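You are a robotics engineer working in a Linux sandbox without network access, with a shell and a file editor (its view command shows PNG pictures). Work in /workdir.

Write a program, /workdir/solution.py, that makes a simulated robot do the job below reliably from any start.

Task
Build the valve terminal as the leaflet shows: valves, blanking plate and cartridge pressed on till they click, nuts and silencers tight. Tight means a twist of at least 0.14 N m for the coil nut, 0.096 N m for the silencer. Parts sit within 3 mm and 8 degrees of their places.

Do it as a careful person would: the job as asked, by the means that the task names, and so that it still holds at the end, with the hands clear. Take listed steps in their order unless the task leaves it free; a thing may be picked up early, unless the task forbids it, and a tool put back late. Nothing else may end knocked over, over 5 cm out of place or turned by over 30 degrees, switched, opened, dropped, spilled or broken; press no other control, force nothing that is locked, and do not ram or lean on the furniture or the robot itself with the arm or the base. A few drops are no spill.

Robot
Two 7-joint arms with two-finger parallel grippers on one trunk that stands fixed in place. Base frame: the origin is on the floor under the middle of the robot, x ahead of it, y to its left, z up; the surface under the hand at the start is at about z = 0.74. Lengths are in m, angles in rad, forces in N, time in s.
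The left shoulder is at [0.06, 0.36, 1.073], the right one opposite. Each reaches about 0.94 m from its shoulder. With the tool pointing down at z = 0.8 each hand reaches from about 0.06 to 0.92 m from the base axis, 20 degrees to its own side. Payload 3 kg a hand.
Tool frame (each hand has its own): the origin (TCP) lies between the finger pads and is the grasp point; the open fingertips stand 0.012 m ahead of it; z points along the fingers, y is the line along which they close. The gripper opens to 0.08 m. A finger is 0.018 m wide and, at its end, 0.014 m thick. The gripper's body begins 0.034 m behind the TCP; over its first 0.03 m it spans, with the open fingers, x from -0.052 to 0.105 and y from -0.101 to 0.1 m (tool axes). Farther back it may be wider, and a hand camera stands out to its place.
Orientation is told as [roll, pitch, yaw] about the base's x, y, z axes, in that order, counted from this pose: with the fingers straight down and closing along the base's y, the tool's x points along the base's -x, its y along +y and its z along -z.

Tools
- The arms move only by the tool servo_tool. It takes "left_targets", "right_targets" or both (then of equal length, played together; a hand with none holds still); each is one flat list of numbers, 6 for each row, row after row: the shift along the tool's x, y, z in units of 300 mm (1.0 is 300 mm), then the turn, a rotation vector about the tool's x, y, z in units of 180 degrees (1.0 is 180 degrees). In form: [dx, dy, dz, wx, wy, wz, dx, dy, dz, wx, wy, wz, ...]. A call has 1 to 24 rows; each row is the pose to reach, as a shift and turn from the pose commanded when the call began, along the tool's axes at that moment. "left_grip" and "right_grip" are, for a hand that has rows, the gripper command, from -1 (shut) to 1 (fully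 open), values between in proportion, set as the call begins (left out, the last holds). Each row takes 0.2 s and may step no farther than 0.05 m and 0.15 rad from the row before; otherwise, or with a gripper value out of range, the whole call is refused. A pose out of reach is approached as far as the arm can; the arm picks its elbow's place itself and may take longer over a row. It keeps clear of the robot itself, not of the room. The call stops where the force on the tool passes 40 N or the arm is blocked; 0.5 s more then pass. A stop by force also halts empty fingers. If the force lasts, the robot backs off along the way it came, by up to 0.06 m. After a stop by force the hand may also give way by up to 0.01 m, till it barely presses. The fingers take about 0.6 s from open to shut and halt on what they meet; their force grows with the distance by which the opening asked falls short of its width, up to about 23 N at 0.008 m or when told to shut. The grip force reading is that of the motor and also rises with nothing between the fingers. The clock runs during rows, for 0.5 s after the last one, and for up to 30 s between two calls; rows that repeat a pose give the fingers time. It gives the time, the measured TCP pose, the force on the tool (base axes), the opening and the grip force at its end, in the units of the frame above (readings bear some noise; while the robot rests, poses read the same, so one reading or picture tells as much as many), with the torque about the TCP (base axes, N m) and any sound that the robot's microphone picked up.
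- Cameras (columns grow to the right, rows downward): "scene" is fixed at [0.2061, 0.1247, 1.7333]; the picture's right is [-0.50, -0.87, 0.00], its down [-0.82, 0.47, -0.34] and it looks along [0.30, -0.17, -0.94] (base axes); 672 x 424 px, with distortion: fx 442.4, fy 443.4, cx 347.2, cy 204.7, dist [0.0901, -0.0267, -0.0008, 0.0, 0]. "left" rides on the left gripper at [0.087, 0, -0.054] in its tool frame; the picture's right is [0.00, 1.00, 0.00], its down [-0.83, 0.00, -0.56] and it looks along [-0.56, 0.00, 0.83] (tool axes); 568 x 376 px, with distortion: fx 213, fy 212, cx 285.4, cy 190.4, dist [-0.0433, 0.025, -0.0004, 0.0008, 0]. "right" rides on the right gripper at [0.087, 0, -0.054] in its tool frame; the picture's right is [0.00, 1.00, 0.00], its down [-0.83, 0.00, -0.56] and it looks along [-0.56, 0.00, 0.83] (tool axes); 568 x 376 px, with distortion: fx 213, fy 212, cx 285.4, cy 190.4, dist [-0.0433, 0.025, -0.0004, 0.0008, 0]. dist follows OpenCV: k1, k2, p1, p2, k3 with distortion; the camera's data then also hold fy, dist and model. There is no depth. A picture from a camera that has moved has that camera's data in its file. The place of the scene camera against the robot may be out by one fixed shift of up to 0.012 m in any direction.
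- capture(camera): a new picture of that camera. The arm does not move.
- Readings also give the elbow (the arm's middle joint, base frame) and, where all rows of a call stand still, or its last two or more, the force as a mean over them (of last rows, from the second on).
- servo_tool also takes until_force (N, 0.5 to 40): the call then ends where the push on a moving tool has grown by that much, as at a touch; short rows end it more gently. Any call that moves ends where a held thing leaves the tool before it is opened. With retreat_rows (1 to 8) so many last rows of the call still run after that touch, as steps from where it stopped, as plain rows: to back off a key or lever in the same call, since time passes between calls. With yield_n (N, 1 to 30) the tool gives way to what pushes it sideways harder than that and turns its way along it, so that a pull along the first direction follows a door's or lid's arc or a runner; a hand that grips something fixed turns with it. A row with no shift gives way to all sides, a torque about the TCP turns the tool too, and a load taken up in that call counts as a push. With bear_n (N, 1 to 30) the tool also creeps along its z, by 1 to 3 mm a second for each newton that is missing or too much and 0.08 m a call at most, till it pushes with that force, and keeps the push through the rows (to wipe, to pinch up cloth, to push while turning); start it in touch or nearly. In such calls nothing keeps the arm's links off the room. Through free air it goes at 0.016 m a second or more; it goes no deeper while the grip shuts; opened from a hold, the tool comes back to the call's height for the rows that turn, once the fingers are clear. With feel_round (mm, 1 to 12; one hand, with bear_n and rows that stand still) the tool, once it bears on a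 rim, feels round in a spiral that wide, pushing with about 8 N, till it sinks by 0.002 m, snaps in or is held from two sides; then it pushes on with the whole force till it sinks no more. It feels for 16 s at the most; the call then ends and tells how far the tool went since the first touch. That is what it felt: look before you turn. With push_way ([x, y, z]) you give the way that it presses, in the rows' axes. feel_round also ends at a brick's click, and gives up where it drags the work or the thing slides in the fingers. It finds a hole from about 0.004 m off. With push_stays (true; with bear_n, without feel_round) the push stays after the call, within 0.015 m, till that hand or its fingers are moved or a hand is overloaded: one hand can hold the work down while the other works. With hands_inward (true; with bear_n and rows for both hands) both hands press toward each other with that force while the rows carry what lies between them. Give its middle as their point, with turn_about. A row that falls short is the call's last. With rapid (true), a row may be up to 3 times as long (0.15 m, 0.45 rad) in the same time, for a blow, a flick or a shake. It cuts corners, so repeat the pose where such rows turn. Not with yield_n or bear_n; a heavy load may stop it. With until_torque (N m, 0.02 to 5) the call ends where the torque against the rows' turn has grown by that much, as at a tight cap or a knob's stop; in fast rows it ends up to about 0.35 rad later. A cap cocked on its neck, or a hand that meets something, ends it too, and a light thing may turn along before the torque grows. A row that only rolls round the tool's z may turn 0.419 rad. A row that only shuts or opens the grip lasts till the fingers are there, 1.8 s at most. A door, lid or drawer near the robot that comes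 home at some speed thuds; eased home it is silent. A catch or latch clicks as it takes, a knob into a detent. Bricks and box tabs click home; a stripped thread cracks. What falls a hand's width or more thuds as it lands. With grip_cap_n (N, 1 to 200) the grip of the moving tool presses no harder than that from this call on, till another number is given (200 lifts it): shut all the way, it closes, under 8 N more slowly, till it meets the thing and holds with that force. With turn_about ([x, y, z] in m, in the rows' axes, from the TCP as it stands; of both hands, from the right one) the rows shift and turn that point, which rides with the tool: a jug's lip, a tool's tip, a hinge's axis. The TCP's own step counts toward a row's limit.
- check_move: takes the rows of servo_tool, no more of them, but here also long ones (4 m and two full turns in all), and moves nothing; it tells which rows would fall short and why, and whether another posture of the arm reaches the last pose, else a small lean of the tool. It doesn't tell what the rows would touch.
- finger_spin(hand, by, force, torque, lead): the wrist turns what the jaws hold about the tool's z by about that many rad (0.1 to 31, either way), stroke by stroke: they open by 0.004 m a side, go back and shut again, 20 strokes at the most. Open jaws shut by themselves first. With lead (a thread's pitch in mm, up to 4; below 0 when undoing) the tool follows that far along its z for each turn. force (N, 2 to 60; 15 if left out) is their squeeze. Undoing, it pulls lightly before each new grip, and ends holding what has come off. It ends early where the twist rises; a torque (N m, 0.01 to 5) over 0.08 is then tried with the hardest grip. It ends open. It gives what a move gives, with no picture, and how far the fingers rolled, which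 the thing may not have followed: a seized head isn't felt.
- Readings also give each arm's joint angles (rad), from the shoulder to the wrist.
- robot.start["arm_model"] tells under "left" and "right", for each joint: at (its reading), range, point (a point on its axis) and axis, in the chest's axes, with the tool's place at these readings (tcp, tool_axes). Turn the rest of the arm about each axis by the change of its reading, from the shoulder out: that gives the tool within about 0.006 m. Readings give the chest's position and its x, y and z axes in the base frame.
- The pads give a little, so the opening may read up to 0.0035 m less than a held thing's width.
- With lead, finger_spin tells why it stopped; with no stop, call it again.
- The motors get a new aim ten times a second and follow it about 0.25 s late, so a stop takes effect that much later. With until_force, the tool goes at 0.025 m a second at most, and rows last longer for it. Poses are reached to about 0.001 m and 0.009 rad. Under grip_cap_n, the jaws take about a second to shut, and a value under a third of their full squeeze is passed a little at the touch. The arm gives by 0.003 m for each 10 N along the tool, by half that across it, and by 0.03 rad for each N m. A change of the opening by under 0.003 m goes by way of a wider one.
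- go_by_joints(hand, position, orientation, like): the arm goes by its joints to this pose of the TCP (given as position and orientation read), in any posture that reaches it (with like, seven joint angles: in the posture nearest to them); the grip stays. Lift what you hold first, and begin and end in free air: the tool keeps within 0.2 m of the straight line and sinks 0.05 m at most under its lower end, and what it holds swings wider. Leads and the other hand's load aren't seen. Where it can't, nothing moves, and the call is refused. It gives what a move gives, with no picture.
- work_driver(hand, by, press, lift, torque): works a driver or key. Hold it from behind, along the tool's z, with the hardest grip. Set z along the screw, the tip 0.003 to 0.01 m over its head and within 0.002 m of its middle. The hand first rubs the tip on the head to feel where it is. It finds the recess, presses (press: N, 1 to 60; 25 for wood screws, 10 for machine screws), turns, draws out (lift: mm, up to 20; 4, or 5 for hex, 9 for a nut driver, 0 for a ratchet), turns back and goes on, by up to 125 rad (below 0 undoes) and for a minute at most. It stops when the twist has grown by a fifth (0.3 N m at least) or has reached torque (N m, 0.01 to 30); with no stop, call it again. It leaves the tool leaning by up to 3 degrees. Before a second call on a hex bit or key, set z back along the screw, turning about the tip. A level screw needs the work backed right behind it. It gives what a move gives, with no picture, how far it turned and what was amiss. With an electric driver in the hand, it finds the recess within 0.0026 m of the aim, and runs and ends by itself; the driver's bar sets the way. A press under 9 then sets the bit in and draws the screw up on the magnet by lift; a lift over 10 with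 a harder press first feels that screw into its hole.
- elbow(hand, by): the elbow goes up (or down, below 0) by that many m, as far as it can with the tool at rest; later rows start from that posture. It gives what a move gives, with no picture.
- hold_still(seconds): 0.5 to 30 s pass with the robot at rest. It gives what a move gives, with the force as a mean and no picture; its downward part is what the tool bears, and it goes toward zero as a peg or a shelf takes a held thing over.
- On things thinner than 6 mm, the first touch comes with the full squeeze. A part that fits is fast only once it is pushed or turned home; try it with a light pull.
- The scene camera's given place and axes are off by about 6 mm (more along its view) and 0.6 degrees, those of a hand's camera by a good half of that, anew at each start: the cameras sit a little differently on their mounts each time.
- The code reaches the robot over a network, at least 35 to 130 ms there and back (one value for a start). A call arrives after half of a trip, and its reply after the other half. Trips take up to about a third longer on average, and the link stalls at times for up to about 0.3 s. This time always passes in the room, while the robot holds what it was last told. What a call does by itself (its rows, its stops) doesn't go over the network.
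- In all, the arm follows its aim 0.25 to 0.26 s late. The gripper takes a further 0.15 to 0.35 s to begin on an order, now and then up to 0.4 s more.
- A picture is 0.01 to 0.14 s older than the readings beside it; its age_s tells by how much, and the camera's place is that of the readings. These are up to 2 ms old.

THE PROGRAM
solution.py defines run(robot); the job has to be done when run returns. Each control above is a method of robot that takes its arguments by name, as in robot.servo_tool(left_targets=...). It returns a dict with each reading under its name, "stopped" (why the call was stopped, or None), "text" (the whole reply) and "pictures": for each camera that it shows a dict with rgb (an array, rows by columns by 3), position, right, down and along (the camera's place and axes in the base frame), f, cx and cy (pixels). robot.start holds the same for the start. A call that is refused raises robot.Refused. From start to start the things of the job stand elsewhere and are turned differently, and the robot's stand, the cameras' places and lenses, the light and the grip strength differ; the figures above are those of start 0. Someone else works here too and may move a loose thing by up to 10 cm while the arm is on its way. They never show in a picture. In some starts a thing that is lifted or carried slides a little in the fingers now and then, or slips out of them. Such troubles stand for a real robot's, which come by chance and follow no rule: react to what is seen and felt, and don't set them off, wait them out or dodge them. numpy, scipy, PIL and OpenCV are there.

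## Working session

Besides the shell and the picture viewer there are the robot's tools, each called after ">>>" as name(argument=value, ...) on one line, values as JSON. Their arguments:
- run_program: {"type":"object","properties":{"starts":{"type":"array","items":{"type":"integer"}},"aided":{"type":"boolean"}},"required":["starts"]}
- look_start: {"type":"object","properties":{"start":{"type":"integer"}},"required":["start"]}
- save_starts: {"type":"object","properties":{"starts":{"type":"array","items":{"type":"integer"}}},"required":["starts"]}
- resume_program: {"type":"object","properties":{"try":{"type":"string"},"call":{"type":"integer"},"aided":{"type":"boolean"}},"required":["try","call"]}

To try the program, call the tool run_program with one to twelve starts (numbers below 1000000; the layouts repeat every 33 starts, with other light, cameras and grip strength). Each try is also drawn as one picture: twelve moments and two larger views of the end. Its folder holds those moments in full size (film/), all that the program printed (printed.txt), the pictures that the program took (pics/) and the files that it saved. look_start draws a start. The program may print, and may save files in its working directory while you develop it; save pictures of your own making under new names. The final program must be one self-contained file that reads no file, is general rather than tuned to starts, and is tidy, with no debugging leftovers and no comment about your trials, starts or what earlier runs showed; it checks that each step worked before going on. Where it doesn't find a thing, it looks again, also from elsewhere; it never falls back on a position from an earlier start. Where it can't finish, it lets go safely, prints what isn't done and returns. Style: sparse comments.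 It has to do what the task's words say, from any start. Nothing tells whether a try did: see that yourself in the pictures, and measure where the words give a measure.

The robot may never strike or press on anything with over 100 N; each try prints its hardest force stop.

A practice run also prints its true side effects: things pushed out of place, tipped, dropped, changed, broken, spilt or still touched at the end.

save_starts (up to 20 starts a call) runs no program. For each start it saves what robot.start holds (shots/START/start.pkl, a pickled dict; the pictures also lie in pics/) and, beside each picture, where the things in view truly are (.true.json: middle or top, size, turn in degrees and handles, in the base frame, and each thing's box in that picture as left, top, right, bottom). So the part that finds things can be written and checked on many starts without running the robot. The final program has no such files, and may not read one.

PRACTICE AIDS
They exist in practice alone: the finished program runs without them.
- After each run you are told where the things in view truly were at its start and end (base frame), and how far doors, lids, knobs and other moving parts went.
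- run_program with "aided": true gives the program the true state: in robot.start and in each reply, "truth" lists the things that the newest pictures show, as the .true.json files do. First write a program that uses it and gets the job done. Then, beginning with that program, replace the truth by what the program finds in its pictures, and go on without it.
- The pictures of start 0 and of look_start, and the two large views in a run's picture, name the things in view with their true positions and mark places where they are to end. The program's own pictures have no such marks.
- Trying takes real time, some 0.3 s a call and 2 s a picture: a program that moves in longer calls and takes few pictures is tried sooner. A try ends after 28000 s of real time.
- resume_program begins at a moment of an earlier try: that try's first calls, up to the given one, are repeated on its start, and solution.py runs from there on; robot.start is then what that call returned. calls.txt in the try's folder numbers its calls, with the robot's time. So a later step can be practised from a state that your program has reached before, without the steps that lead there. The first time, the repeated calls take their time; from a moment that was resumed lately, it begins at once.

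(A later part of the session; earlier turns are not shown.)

```bash
cd /workdir && cat src/e_board.py src/f_find.py src/g_plan.py
```

```text
# ---------------------------------------------------------------- finding the board

def find_board(views):
    """The rough pose of the board: a bright manifold on a dark board on a bright table."""
    cell = 5 * MM
    xs, ys = np.arange(0.05, 1.25, cell), np.arange(-0.8, 0.8, cell)
    layers = []
    for z in (BOARD_THICKNESS, BOARD_THICKNESS + TOP):
        P = np.stack(np.broadcast_arrays(xs[:, None], ys, TABLE_Z + z * MM), -1)
        layer = np.zeros(P.shape[:2], np.float32)
        for view in views:
            light = np.log(cv2.blur(view.rgb, (3, 3)).mean(-1) + 8.0)
            seen, light = view.sees(P), lookup(light, view.project(P))
            if seen.any():
                layer += seen * np.tanh(3 * (light - np.percentile(light[seen], [15, 90]).mean()))
        layers.append(layer)
    offsets = np.arange(-76, 77) * cell / MM
    best = (-np.inf,)
    for yaw in np.arange(-45, 46, 1.5) * DEG:
        x = np.cos(yaw) * offsets[:, None] + np.sin(yaw) * offsets
        y = np.cos(yaw) * offsets - np.sin(yaw) * offsets[:, None]
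        outside = np.maximum.reduce([BOARD_X[0] - x, x - BOARD_X[1], BOARD_Y[0] - y, y - BOARD_Y[1]])
        inside = np.maximum(np.abs(x) - 50, np.abs(y) - 104)
        low = 1.0 * ((outside > 0) & (outside < 25)) - 1.0 * ((outside < 0) & (outside > -25)) - 0.2 * ((outside < -25) & (inside > 25))
        high = 1.5 * (inside < 0) - 1.5 * ((inside > 0) & (inside < 25))
        score = sum(cv2.filter2D(layer, -1, np.float32(k), borderType=cv2.BORDER_CONSTANT) for layer, k in zip(layers, (low, high)))
        i, j = np.unravel_index(score.argmax(), score.shape)
        best = max(best, (score[i, j], xs[i], ys[j], yaw))
    return frame([best[1], best[2], TABLE_Z + BOARD_THICKNESS * MM], rot(best[3] * Z))


class Calibration:
    """Learns the board's pose and how the hand cameras sit, from the board's lines in every picture."""

    JITTER = spread(0.4 * MM, 0.0012)

    def __init__(self, board):
        self.guess, self.state, self.sightings = board, np.zeros(18), []
        self.prior = np.diag(np.r_[[0.02, 0.02, 0.0008, 0.002, 0.002, 0.05], ([0.004] * 3 + [0.008] * 3) * 2] ** -2.0)
        self.doubt = inv(self.prior)

    def board(self, state=None):
        return nudge(self.guess, (self.state if state is None else state)[:6])

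    def expected(self, name, given, state):
        mount = state[6:12] if name == "left" else state[12:]
        return inv(self.board(state)) @ given @ frame(mount[:3], rot(mount[3:]))

    def slopes(self, name, given):
        poses = np.array([self.expected(name, given, self.state + 1e-5 * e) for e in np.eye(18)])
        return difference(poses, self.expected(name, given, self.state)).T / 1e-5

    def add(self, view):
        """Places the view; False if the board's lines were not found in it."""
        view.pose = self.expected(view.name, view.given, self.state)
        J = self.slopes(view.name, view.given)
        doubt = J @ self.doubt @ J.T + inv(self.JITTER)
        wide = np.trace(doubt[:3, :3]) > (2.5 * MM) ** 2
        starts = [frame([x, y, 0]) for x in (0, -0.008, 0.008) for y in (0, -0.008, 0.008)] if wide else [np.eye(4)]
        fits = [align([view], board_outline, start, inv(doubt) / 9, (6, 4, 3, 2, 1.5)[0 if wide else 2:], view.eye) for start in starts]
        T, information, found = max(fits, key=lambda fit: fit[2])
        if found < 0.3:
            return False
        view.measured, view.information = inv(T) @ view.pose, information
        weight = information @ inv(np.eye(6) + inv(self.JITTER) @ information)
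        self.sightings.append([view.name, view.given, view.measured, weight, J])
        for _ in range(2):
            H, g = self.prior.copy(), self.prior @ self.state
            for name, given, measured, weight, J in self.sightings:
                miss = difference(self.expected(name, given, self.state), measured)
                weight = weight / (1 + miss @ weight @ miss / 25)
                H, g = H + J.T @ weight @ J, g + J.T @ weight @ miss
            self.doubt = inv(H)
            self.state = self.state - self.doubt @ g
        return True

    def place(self, view):
        """Sets the view's pose from the arm's readings and the lines seen in it."""
        view.pose = self.expected(view.name, view.given, self.state)
        if view.measured is not None:
            pull = view.information @ difference(view.measured, view.pose)
            view.pose = nudge(view.pose, np.linalg.solve(view.information + self.JITTER, pull))


# ---------------------------------------------------------------- finding the parts

def evidence(tone, paint, up):
    """Log odds that pixels show a paint rather than their background; up is how far the surface faces up."""
    up = np.clip(up, 0, 1)
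    mean, width = (paint[..., k + 1] + (paint[..., k] - paint[..., k + 1]) * up for k in (0, 4))
    z = ((tone[..., 0] - mean) / width) ** 2
    z += ((tone[..., 1] - paint[..., 2]) / paint[..., 6]) ** 2 + ((tone[..., 2] - paint[..., 3]) / paint[..., 7]) ** 2
    density = 1 / (14 * width * paint[..., 6] * paint[..., 7] * np.square(np.square(1 + z / 6)))
    return np.log(0.1 + np.minimum(density / tone[..., 3], 20))


class Sight:
    """A view's pixels as brightness, two hues, how common that colour is there, and depth of what is known."""

    def __init__(self, view, known=()):
        self.view = view
        rays = view.rays(np.stack(np.meshgrid(*map(np.arange, view.size)), -1))
        ground = view.eye[:2] - rays[..., :2] * view.eye[2] / np.minimum(rays[..., 2:], -1e-6)
        outside = off_board(ground)
        region = np.uint8(np.select([outside.max(-1) < 0, outside.max(-1) < 30 * MM], [0, 1], 3 + outside.argmax(-1)))
        view.cover(region, MANIFOLD.corners, 2)
        depth = np.full(region.shape, 9.0)
        depth[region == 2] = np.min([s.entry(view.eye, rays[region == 2])[0] for s in MANIFOLD.solids], 0).clip(0, 9)
        self.free = view.clear.copy()
        for solid in FIXTURES:
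            view.cover(self.free, solid.corners, 0, MM)
        for part in known:
            self.explain(part)
        board = view.rgb[(region == 0) & (self.free > 0)]
        colour = (view.rgb + np.float32(2)) / np.float32(np.median(board, 0) + 2 if len(board) > 500 else 80)
        light = colour.mean(-1)
        tone = np.dstack([np.log(light), *(-np.diff(colour) / (light[..., None] + 0.15)).transpose(2, 0, 1)])
        sizes, counts = (0.15, 0.04, 0.04), (36, 64, 64)
        bins = np.ravel_multi_index(((tone + (3.5, 1.2, 1.2)) / sizes).astype(int).transpose(2, 0, 1), counts, "clip")
        usual = np.ones_like(light)
        for k in np.unique(region):
            sample = (region == k) & (self.free > 0)
            if k < 3 and sample.any():
                sample[sample] = norm(tone[sample, 1:] - np.median(tone[sample, 1:], 0), axis=1) < 0.08
            histogram = np.bincount(bins[sample], minlength=np.prod(counts))
            histogram = gaussian_filter(histogram.reshape(counts) / (histogram.sum() + 1.0), 0.8) / np.prod(sizes)
            usual[region == k] = histogram.ravel()[bins[region == k]] + 0.05
        self.tone = np.dstack([tone, usual, depth]).astype(np.float32)

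    def explain(self, part):
        for corners in part.bodies:
            self.view.cover(self.free, corners, 0, 1.5 * MM)

    def likeness(self, kind, poses, fine=False):
        """For each pose, the evidence summed over the area that shows, and that area."""
        P, normals, areas, solids = kind.fine if fine else kind.coarse
        eyes = apply(inv(poses), self.view.eye[None])
        facing = np.sum(unit(np.float32(eyes - P)) * normals, -1)
        if fine:
            facing *= [~kind.shape.hides(eye[0], P + normals * 0.5 * MM) for eye in eyes]
        i, k = np.nonzero(facing > 0.1)
        q = apply(np.float32(self.view.matrix @ poses), P)[i, k]
        uv = q[:, :2] / np.maximum(q[:, 2:], 1e-3)
        tone = lookup(self.tone, uv)
        weight = (areas * kind.emphasis[solids])[k] * facing[i, k] * lookup(self.free, uv) * (q[:, 2] < tone[:, 4] + 3 * MM)
        odds = evidence(tone, kind.paints[solids[k]], np.float32(poses[:, 2, :3] @ normals.T)[i, k])
        return np.array([np.bincount(i, w, len(poses)) for w in (weight * odds, weight)])

    def heat(self, kind, P):
        """How much the picture round each point looks like the part's body."""
        tone = self.tone[::2, ::2]
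        odds = np.maximum(evidence(tone, kind.paints[0], 0), evidence(tone, kind.paints[0], 1)).clip(-0.7)
        blur = 0.3 * kind.girth * self.view.K[0, 0] / self.view.eye[2]
        odds = cv2.GaussianBlur(odds * self.free[::2, ::2], (0, 0), blur)
        uv = self.view.project(P)
        return lookup(odds, uv / 2) * self.view.sees(P) * ((P - self.view.eye) @ self.view.pose[:3, 2] < lookup(self.tone[..., 4], uv))


def likeness(sights, kind, poses, fine=False):
    return sum((sight.likeness(kind, poses, fine) for sight in sights), np.zeros((2, len(poses))))


def support(views, kind, pose):
    """The share of the part's outline that the pictures show at this pose."""
    return align(views, kind.outline, pose, spread(1e-5, 1e-4), (1.5,), kind.core)[2]


def quality(sights, kind, pose):
    """About 1 for a part that is plainly there, 0 or less where none is or little of it shows."""
    sights = nearest(sights, apply(pose, kind.core))
    total, area = likeness(sights, kind, pose[None], True)[:, 0]
    edges = support([s.view for s in sights], kind, pose)
    return total / (area + 0.05 * kind.fine[2].sum()) / kind.clarity * np.clip((edges - 0.1) / 0.3, 0, 1)


def climb(sights, kind, poses, vary, rounds):
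    """Improves the most promising of the poses by trial; vary(poses, scale) gives poses near them."""
    scores = likeness(sights, kind, poses)[0]
    for keep, scale in rounds:
        chosen = []
        while len(chosen) < keep and scores.max() > -np.inf:
            chosen.append(poses[scores.argmax()])
            scores[kind.apart(poses, chosen[-1]) < 10 * MM * scale] = -np.inf
        poses = np.concatenate([chosen, vary(np.repeat(chosen, 30, 0), scale)])
        scores = likeness(sights, kind, poses)[0]
    return scores.max(), poses[scores.argmax()]


def settle(views, kind, pose, relief):
    """Refines a resting part's pose on its edges. One that is nearly upright stands flat; a round one on even ground lies level."""
    if tilt_of(pose) > 4 * DEG:
        pose = align(views, kind.outline, pose, spread(2 * MM, 0.1), (3, 2, 2, 1.5, 1.5), kind.core)[0]
    if tilt_of(pose) < 7 * DEG:
        pose = nudge(pose, np.r_[0, 0, 0, swing(pose[:3, 2], Z)], kind.core)
        pose[2, 3] = min(np.unique(relief.height(apply(pose, kind.marks))), key=lambda z: abs(z - pose[2, 3]))
    elif kind.round and abs(pose[2, 2]) < 0.5 and np.ptp(relief.height(apply(pose, kind.marks))) < MM:
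        pose = relief.drop(kind, nudge(pose, np.r_[0, 0, 0, swing(pose[:3, 2], pose[:3, 2] * [1, 1, 0])], kind.core))
    else:
        return pose
    return align(views, kind.outline, pose, spread([2 * MM, 2 * MM, 1e-5], [1e-4, 1e-4, 0.1]), (3, 2, 1.5), kind.core)[0]


def nearest(sights, spot, count=6):
    return sorted((s for s in sights if s.view.sees(spot)), key=lambda s: norm(s.view.eye - spot))[:count]


def examine(sights, kind, spot, relief, rng, again=2):
    """The resting pose near spot that best explains the pictures, and its quality."""
    every, sights = sights, nearest(sights, spot)

    def seeds(up, lean):
        n = 60 if kind.round and up[2] else 200 if up[2] > 0 else 120
        R = rot(rng.uniform(-np.pi, np.pi, (n, 1)) * Z) @ rot(swing(up + 1e-6, Z))
        poses = frame(spot + rng.normal(0, 0.4 * kind.girth, (n, 3)) - R @ kind.core, R)
        turn = (relief.slope(kind, poses) * rng.uniform(0.5, 1.5, (n, 1)) + rng.normal(0, 0.1, (n, 3))) * lean
        return relief.drop(kind, nudge(poses, np.c_[0 * turn, turn], kind.core))

    def vary(poses, scale, lean=1):
        d = rng.normal(0, scale, (len(poses), 6)) * [3 * MM, 3 * MM, 0, 0.2 * lean, 0.2 * lean, 0.2]
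        d[::2, 3:5] = 0
        return relief.drop(kind, nudge(poses, d, kind.core))

    rounds = (4, 1), (3, 0.8), (2, 0.5)
    sides = [X] if kind.round else [X, -X, Y, -Y]
    rivals = [climb(sights, kind, seeds(Z, 0), lambda poses, scale: vary(poses, scale, 0), rounds),
              climb(sights, kind, seeds(Z, 1), vary, rounds)]
    rivals += [climb(sights, kind, seeds(up, 1), vary, rounds) for up in sides + [-Z] * (kind is not NUT)]
    best, leader = max(rivals, key=lambda rival: rival[0])
    if again and best > 0 and norm((apply(leader, kind.core) - spot)[:2]) > 0.5 * kind.girth:
        return examine(every, kind, apply(leader, kind.core), relief, rng, again - 1)
    poses = [climb(sights, kind, pose[None], vary, ((1, 0.5), (2, 0.4), (1, 0.25)))[1] if k else pose
             for k, (score, pose) in enumerate(rivals) if score >= best - 0.3 * abs(best)]
    poses = np.array([settle([s.view for s in sights], kind, pose, relief) for pose in poses])
    favour = 1 + 0.04 * (tilt_of(poses) < DEG) + 0.05 * (tilt_of(poses) < 45 * DEG)
    favour *= [0.5 + support([s.view for s in sights], kind, pose) for pose in poses]
    pose = poses[np.argmax(likeness(sights, kind, poses, True)[0] * favour)]
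    return quality(sights, kind, pose), pose


def find_parts(sights, wanted, known, rng):
    """Looks for wanted[kind] more parts of each kind."""
    xs, ys = np.arange(BOARD_X[0] - 70, BOARD_X[1] + 50, 3) * MM, np.arange(BOARD_Y[0] - 80, BOARD_Y[1] + 81, 3) * MM
    grid = np.stack(np.broadcast_arrays(xs[:, None], ys, 0), -1)
    relief, found = Relief(known), []

    def accept(part):
        found.append(part)
        relief.heap(apply(part.pose, part.kind.points))
        for sight in sights:
            sight.explain(part)

    for kind, count in wanted.items():
        P = np.array([grid + (relief.height(grid) + z)[..., None] * Z for z in (kind.core[2] + 0.3 * kind.girth, kind.girth)])
        untried, doubtful = 1 / (1 + (off_board(P).max(-1) / 0.05).clip(0) ** 4), []
        while count > 0 and len(doubtful) < count + 4:
            heat = (sum(s.heat(kind, P) for s in sights) / np.sqrt(sum(s.view.sees(P) * 1.0 for s in sights) + 1)).clip(0)
            heat = untried * (heat - np.maximum(grey_opening(heat, (1, 21, 1)), grey_opening(heat, (1, 1, 21))))
            if heat.max() <= 0:
                break
            spot = P[np.unravel_index(heat.argmax(), heat.shape)]
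            q, pose = examine(sights, kind, spot, relief, rng)
            untried[np.minimum(*(norm((P - p)[..., :2], axis=-1) for p in (spot, apply(pose, kind.core)))) < 15 * MM] = 0
            if q > 0.7:
                accept(Part(kind, pose))
                count -= 1
            else:
                doubtful.append((q, pose))
        for _, pose in sorted(doubtful, key=lambda d: -d[0]):
            if count > 0 and quality(sights, kind, pose) > 0.4:
                accept(Part(kind, pose))
                count -= 1
    return found


# ---------------------------------------------------------------- planning

SPARE = 9 * MM
TALLEST = 66 * MM


def cloud(solids, step):
    shape = Shape(solids, 0.7 * step)
    return np.float32(np.vstack([shape.corners, shape.edge[:, 0], shape.skin(step)[0]]))


PALM = np.vstack([cloud(HOUSING, 11 * MM), cloud([WRIST], 35 * MM)])
FINGER = cloud(JAW, 7 * MM)
KNUCKLES = np.vstack([solid.corners for solid in HOUSING + [WRIST]])


def fingers(*openings):
    return np.float32(np.vstack(jaws(FINGER, *openings)))


def lean_of(tools):
    return np.pi - tilt_of(tools)


def upward(tools):
    """The steepest way up along which the fingers leave a part without touching it."""
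    closing = tools[..., :3, 1]
    return unit(Z - closing * closing[..., 2:])


# The point between the pads, how far it lies ahead of the TCP, the width there, the yaws of the hand, and a cost.
# Holds that cost 2 or more only serve to move a part.
ANYHOW, ACROSS, LENGTHWISE, ASKEW, ENDWISE = range(0, 360, 15), (0, 180), (90, 270), (-18, 18, 162, 198), None
HOLDS = {
    **dict.fromkeys(VALVES, [((6, 0, 46), 0, 9, ANYHOW, 0), ((6, 0, 51), 4, 9, ANYHOW, 0.4)]),
    PLATE: [((0, 0, 11), 7, 43.4, LENGTHWISE, 0), ((0, 0, 10), 6, 25.4, ACROSS, 0.2), ((0, 0, 10), 6, 32.5, ASKEW, 3),
            ((0, 0, 7.8), 4, 15.6, ENDWISE, 2)],
    COIL: [((0, 0, 22), 6, 25.2, ACROSS, 0), ((0, 0, 26), 8, 25.2, ACROSS, 0.4), ((0, 0, 15), 3, 25.2, ACROSS, 0.5),
           ((7, 0, 18), 7, 45.2, LENGTHWISE, 1), ((0, 0, 25), 7, 32.3, ASKEW, 3), ((0, 0, 15.8), 3, 31.6, ENDWISE, 2)],
    NUT: [((0, 0, 6.5), 8, 21.2, ANYHOW, 0), ((0, 0, 8.5), 8, 21.2, ANYHOW, 0.5), ((0, 0, 6), 6, 12, ENDWISE, 2)],
    CARTRIDGE: [((0, 0, 25), 8, 15.6, ANYHOW, 0), ((0, 0, 18), 6, 15.6, ANYHOW, 0.3), ((0, 0, 15.3), 7, 30.6, ENDWISE, 2)],
    SILENCER: [((0, 0, 29), 7, 14.6, ANYHOW, 0), ((0, 0, 16), 7, 18.6, ANYHOW, 0.3), ((0, 0, 18.2), 6, 36.5, ENDWISE, 2)],
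}
TEETER = {**dict.fromkeys(VALVES, 16), PLATE: 28, COIL: 20, NUT: 28, CARTRIDGE: 8, SILENCER: 8}


@functools.cache
def grips(kind):
    """Tool poses in the part's frame that touch it with the pads alone: poses, widths, costs, which are makeshift."""
    if kind in VALVES[1:]:
        return grips(VALVES[0])
    rows, palm = [], PALM[norm(PALM, axis=1) < 65 * MM]
    for point, depth, width, yaws, cost in HOLDS[kind]:
        yaw, pitch = (a.ravel() * DEG for a in np.meshgrid(yaws or ACROSS, np.arange(-24, 24) * 7.5))
        axes = attitude(yaw, pitch) if yaws else rot(90 * DEG * X) @ attitude(yaw, pitch)
        for seat, extra in (((0, 0, depth), 0), ((0, 0, 9), 0.6), ((4.5, 0, 8), 1), ((-4.5, 0, 8), 1)):
            tools = frame(np.array(point) * MM, axes) @ frame(-np.array(seat) * MM)
            hand = np.vstack([palm, fingers((width + 5) * MM)])[::2]
            gaps = np.array([kind.shape.gap(apply(tool, hand)).min() for tool in tools])
            if kind is SILENCER and width < 15:
                # A finger's corner on the wider knurl would shoot the part out of the grip.
                gaps[kind.shape.solids[0].gap(apply(tools, fingers(width * MM))).min(-1) < 0.6 * MM] = 0
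            rows += [(tool, width * MM, cost + extra, extra > 0 or cost >= 2) for tool in tools[gaps > MM]]
    return [np.array(column) for column in zip(*rows)]


class Room:
    """The heights that the hand has to clear: the kit, and a funnel for what stands round the board, wider with daring."""

    def __init__(self, parts, daring=0):
        self.relief = Relief(parts)
        x, y = (corner + np.arange(n) * MM for corner, n in zip(Relief.CORNER, self.relief.map.shape[::-1]))
        back, side = x - 0.155 - 0.015 * daring, abs(y)[:, None] - 0.323
        behind = np.where(back > 0, np.minimum(1.9 * back, 0.27), -1)
        beside = np.where((side > 0) & (x > -0.205), 0.053 + (2 * (side - 0.02 * daring)).clip(0, 0.1), -1)
        self.maps = [np.maximum(self.relief.map, np.float32(np.maximum(behind, beside)))]
        for size in (5, 7, 11):
            self.maps.append(cv2.dilate(self.maps[-1], cv2.getStructuringElement(cv2.MORPH_ELLIPSE, (size, size))))

    def crowding(self, tools, width):
        """A cost for how near things come to the hand, open or shut on that width; inf where they touch it."""
        points = np.vstack([fingers(width, width + SPARE), PALM])
        palm = points[:, 2] < -33 * MM
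        costs = np.zeros(len(tools))
        for i in range(0, len(tools), 200):
            P = apply(np.float32(tools[i:i + 200]), points)
            cells = self.relief.cell(P)
            for heights, extra, cost in zip(self.maps[1:], (1, 2.5, 5), (np.inf, 1.2, 0.4)):
                costs[i:i + 200][(P[..., 2] - lookup(heights, cells) < (1.4 + extra * palm) * MM).any(-1)] += cost
        return costs

    def ceilings(self, tools, points, unseen=TALLEST):
        """The heights of the TCP at which these points of the hand pass well over everything, and over unseen things that high."""
        P = apply(np.float32(tools), np.float32(points))
        ground = np.maximum(lookup(self.maps[-1], self.relief.cell(P)), unseen)
        return tools[:, 2, 3] + (ground + 10 * MM - P[..., 2]).max(-1)


def strain(arm, tools):
    """A cost for holding the tool at these poses and rising from them; inf where the arm can't."""
    if not len(tools):
        return np.zeros(0)
    q, fine = arm.solve(np.concatenate([tools, shifted(tools, 0.06 * Z)]))
    q, fine, P = q[:len(tools)], fine.reshape(2, -1).all(0), apply(tools, KNUCKLES)
    for other in arm.rig.arms.values():
        fine &= norm((P - apply(inv(arm.rig.board), other.shoulder))[..., :2], axis=-1).min(-1) > 0.13
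        if other is not arm:
            fine &= norm((P - other.berth[:3, 3])[..., :2], axis=-1).min(-1) > 0.17
    radius = arm.polar(arm.rig.board @ tools)[:, 0]
    bent_back = (-q[:, 5] * np.cos(q[:, 4]) ** 3).clip(0)
    return np.where(fine, (radius / 0.85) ** 4 + (lean_of(tools) / (50 * DEG)) ** 2 + 8 * bent_back, np.inf)


class Plan:
    """A part, how an arm takes it and where it puts it; then is the cost of fitting it from there, if it is only put down."""

    def __init__(self, cost, arm, part, grip, width, goal):
        self.cost, self.arm, self.part, self.grip, self.width, self.goal = cost, arm, part, grip, width, goal
        self.then = None


def crowding(room, tools, widths):
    costs = np.zeros(len(tools))
    for width in np.unique(widths):
        costs[widths == width] = room.crowding(tools[widths == width], width)
    return costs


def takings(part, room, arms, pitch=np.pi):
    """For each arm, the grips by which it can take the part: their poses, widths and costs, cheapest first."""
    poses, widths, costs, makeshift = grips(part.kind)
    tools = part.pose @ poses
    tips = apply(tools, np.array([(x, y, 12) for x in (-9, 9) for y in (-1, 1)]) * MM)
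    keep = (lean_of(poses) <= pitch) & (lean_of(tools) < 66 * DEG) & (abs(tools[:, 2, 1]) < 0.7)
    keep &= (tips[..., 2] > room.relief.height(tips)).all(-1) & (~makeshift | (pitch > 30 * DEG))
    poses, widths, tools = poses[keep], widths[keep], tools[keep]
    costs = costs[keep] + 3 * tools[:, 2, 1] ** 2 + crowding(room, tools, widths)
    for failure in part.failures:
        costs += 4 * np.exp(-norm(difference(tools, failure)[:, 3:], axis=1) ** 2 / 0.3)
    slanted = np.isfinite(costs) & (abs(tools[:, 2, 1]) > 0.05)
    costs[slanted] += np.where(np.isinf(crowding(room, shifted(tools[slanted], 0.02 * upward(tools[slanted])), widths[slanted])), np.inf, 0)
    keep = np.isfinite(costs)
    for arm in arms:
        total = costs[keep] + strain(arm, tools[keep])
        order = np.argsort(total)[:np.isfinite(total).sum()]
        if len(order):
            yield arm, poses[keep][order], widths[keep][order], total[order]


def plan_fit(part, goal, room, arms):
    """The best way to take an upright part straight to its place, or None."""
    if tilt_of(part.pose) > 3 * DEG:
        return None
    plans = []
    for arm, poses, widths, costs in takings(part, room, arms, 23 * DEG):
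        goals = np.tile(goal, (len(poses), 1, 1))
        if part.kind.round:
            yaws = np.arctan2(-poses[:, 0, 1], poses[:, 1, 1])
            alike = np.unique(np.round(np.c_[poses[:, 2], widths], 4) + 0.0, axis=0, return_index=True)[1]
            i, spin = (a.ravel() for a in np.meshgrid(alike, np.array(ANYHOW) * DEG))
            poses, widths, costs, goals = poses[i], widths[i], costs[i], goal @ frame(R=rot((spin - yaws[i])[:, None] * Z))
        tools = goals @ poses
        costs = costs + crowding(room, tools, widths) + 4 * lean_of(poses)
        keep = np.isfinite(costs)
        costs[keep] += strain(arm, tools[keep])
        rolls = [arm.polar(arm.rig.board @ T)[:, 5] for T in (part.pose @ poses, tools)]
        costs += 0.04 * abs(rolls[1] - rolls[0]) + 0.3 * rolls[1] * (part.kind is NUT) + 0.3 * (arm is not arms[0])
        k = costs.argmin()
        plans.append(Plan(costs[k], arm, part, poses[k], widths[k], goals[k]))
    return min((plan for plan in plans if np.isfinite(plan.cost)), key=lambda plan: plan.cost, default=None)


def clearings(room, near, shun=(), count=10):
    """Free places on the board, spread out, and their costs: they lie near some points and away from others."""
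    bare = np.uint8(abs(room.relief.map) < MM / 2)
    xs, ys = np.arange(BOARD_X[0] + 35, -75, 10) * MM, np.arange(BOARD_Y[0] + 40, BOARD_Y[1] - 39, 10) * MM
    spots = np.stack(np.broadcast_arrays(xs[:, None], ys, 0), -1).reshape(-1, 3)
    free = lookup(cv2.distanceTransform(bare, cv2.DIST_L2, 3), room.relief.cell(spots)) * MM
    costs = 40 * (0.06 - free).clip(0) + 300 * (0.03 - free).clip(0) + sum(2 * norm(spots - p, axis=1) for p in near)
    costs += sum(60 * (0.16 - norm(spots - p, axis=1)).clip(0) for p in shun)
    chosen = []
    for k in np.argsort(costs):
        if len(chosen) < count and free[k] > 0.022 and (norm(spots[chosen] - spots[k], axis=1) > 0.05).all():
            chosen.append(k)
    return spots[chosen], costs[chosen]


def plan_rests(part, places, room, arms):
    """Ways to take a part and stand it on one of the places (or at least lay it there), best first."""
    kind, (spots, spot_costs), plans = part.kind, places, []
    leans = np.r_[np.array([0, 0.5, -0.5, 1, -1]) * TEETER[kind], 90, -90, 0] * DEG
    lying = abs(tilt_of(part.pose) - 90 * DEG) < 25 * DEG
    for arm, poses, widths, costs in takings(part, room, arms):
        alike = np.unique(np.round(np.c_[poses[:, 2], widths, poses[:, 0, 1] * (not kind.round)], 4) + 0.0, axis=0, return_index=True)[1]
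        i, k = (a.ravel() for a in np.meshgrid(alike, range(len(leans))))
        rests = frame(R=rot(poses[i, :3, 1] * leans[k, None]))
        rests[k == 7, :3, :3] = part.pose[:3, :3]
        rests[:, 2, 3] = -apply(rests, kind.shape.corners)[..., 2].min(-1)
        tools = rests @ poses[i]
        total = costs[i] + np.array([0, 0.7, 0.7, 1.8, 1.8, 13, 13, 12.5 if lying else np.inf])[k] + (lean_of(tools) / (50 * DEG)) ** 2
        total[(abs(poses[i, 2, 1]) > 0.5) & (k != 7)] = np.inf
        total[apply(tools, np.vstack([KNUCKLES, FINGER]))[..., 2].min(-1) < 2.6 * MM] = np.inf
        best = np.argsort(total)[:min(8, np.isfinite(total).sum())]
        n, s, yaw = (a.ravel() for a in np.meshgrid(best, range(len(spots)), np.arange(0, 360, 30) * DEG))
        goals = frame(spots[s], rot(yaw[:, None] * Z)) @ frame(-apply(rests[n], kind.core[None])[:, 0] * [1, 1, 0]) @ rests[n]
        tools = goals @ poses[i[n]]
        total = total[n] + spot_costs[s] + crowding(room, tools, widths[i[n]]) + 0.3 * (arm is not arms[0])
        keep = np.isfinite(total)
        total[keep] += strain(arm, tools[keep]) + 0.1 * norm(rotvec(goals[keep, :3, :3]), axis=1) * (not kind.round)
        plans += [Plan(total[m], arm, part, poses[i[n[m]]], widths[i[n[m]]], goals[m]) for m in np.flatnonzero(np.isfinite(total))]
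    return sorted(plans, key=lambda plan: plan.cost)


def at_rest(kind, pose):
    """Where a part that is let go at this pose comes to rest."""
    if tilt_of(pose) > 45 * DEG:
        return pose
    corners = apply(pose, kind.shape.corners)
    pivot = kind.shape.corners[corners[:, 2] < corners[:, 2].min() + 0.3 * MM].mean(0)
    return nudge(pose, np.r_[0, 0, 0, swing(pose[:3, 2], Z)], pivot)


def twirl(tool, axis, angles):
    """The tool turned clockwise round the upright line through axis."""
    return frame(axis, rot(-np.asarray(angles)[..., None] * Z)) @ frame(-axis) @ tool


def plan_stroke(axis, width, room, arms):
    """The arm, first tool pose and angle of the best stroke for turning a part that is held at the point axis."""
    step, best = 0.1, (0.0, None, None, 0.0)
    angles = np.arange(-25, 26) * step
    for pitch in (0, 8, -8, 14, -14, 21, -21):
        for arm in arms:
            tool = frame(axis, attitude(0, pitch * DEG)) @ frame(-8 * MM * Z) @ frame(-abs(pitch) * 0.1 * MM * Z)
            roll = arm.polar(arm.rig.board @ frame(axis, attitude(0)))[5]
            tools = twirl(tool, axis, arm.sense * arm.range[6].mean() - roll + angles)
            fine = (room.crowding(tools, width) < 1) & np.isfinite(strain(arm, tools))
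            ends = np.flatnonzero(np.diff(np.r_[0, fine, 0])).reshape(-1, 2)
            for first, last in ends:
                angle = (last - 1 - first) * step
                pace = angle / (3.5 + angle * (3 if pitch else 1) + 0.05 * abs(pitch)) * (1 if arm is arms[0] else 0.8)
                if pace > best[0]:
                    best = pace, arm, tools[first], angle
        if best[3] > 2.5:
            break
    return best[1:]
```

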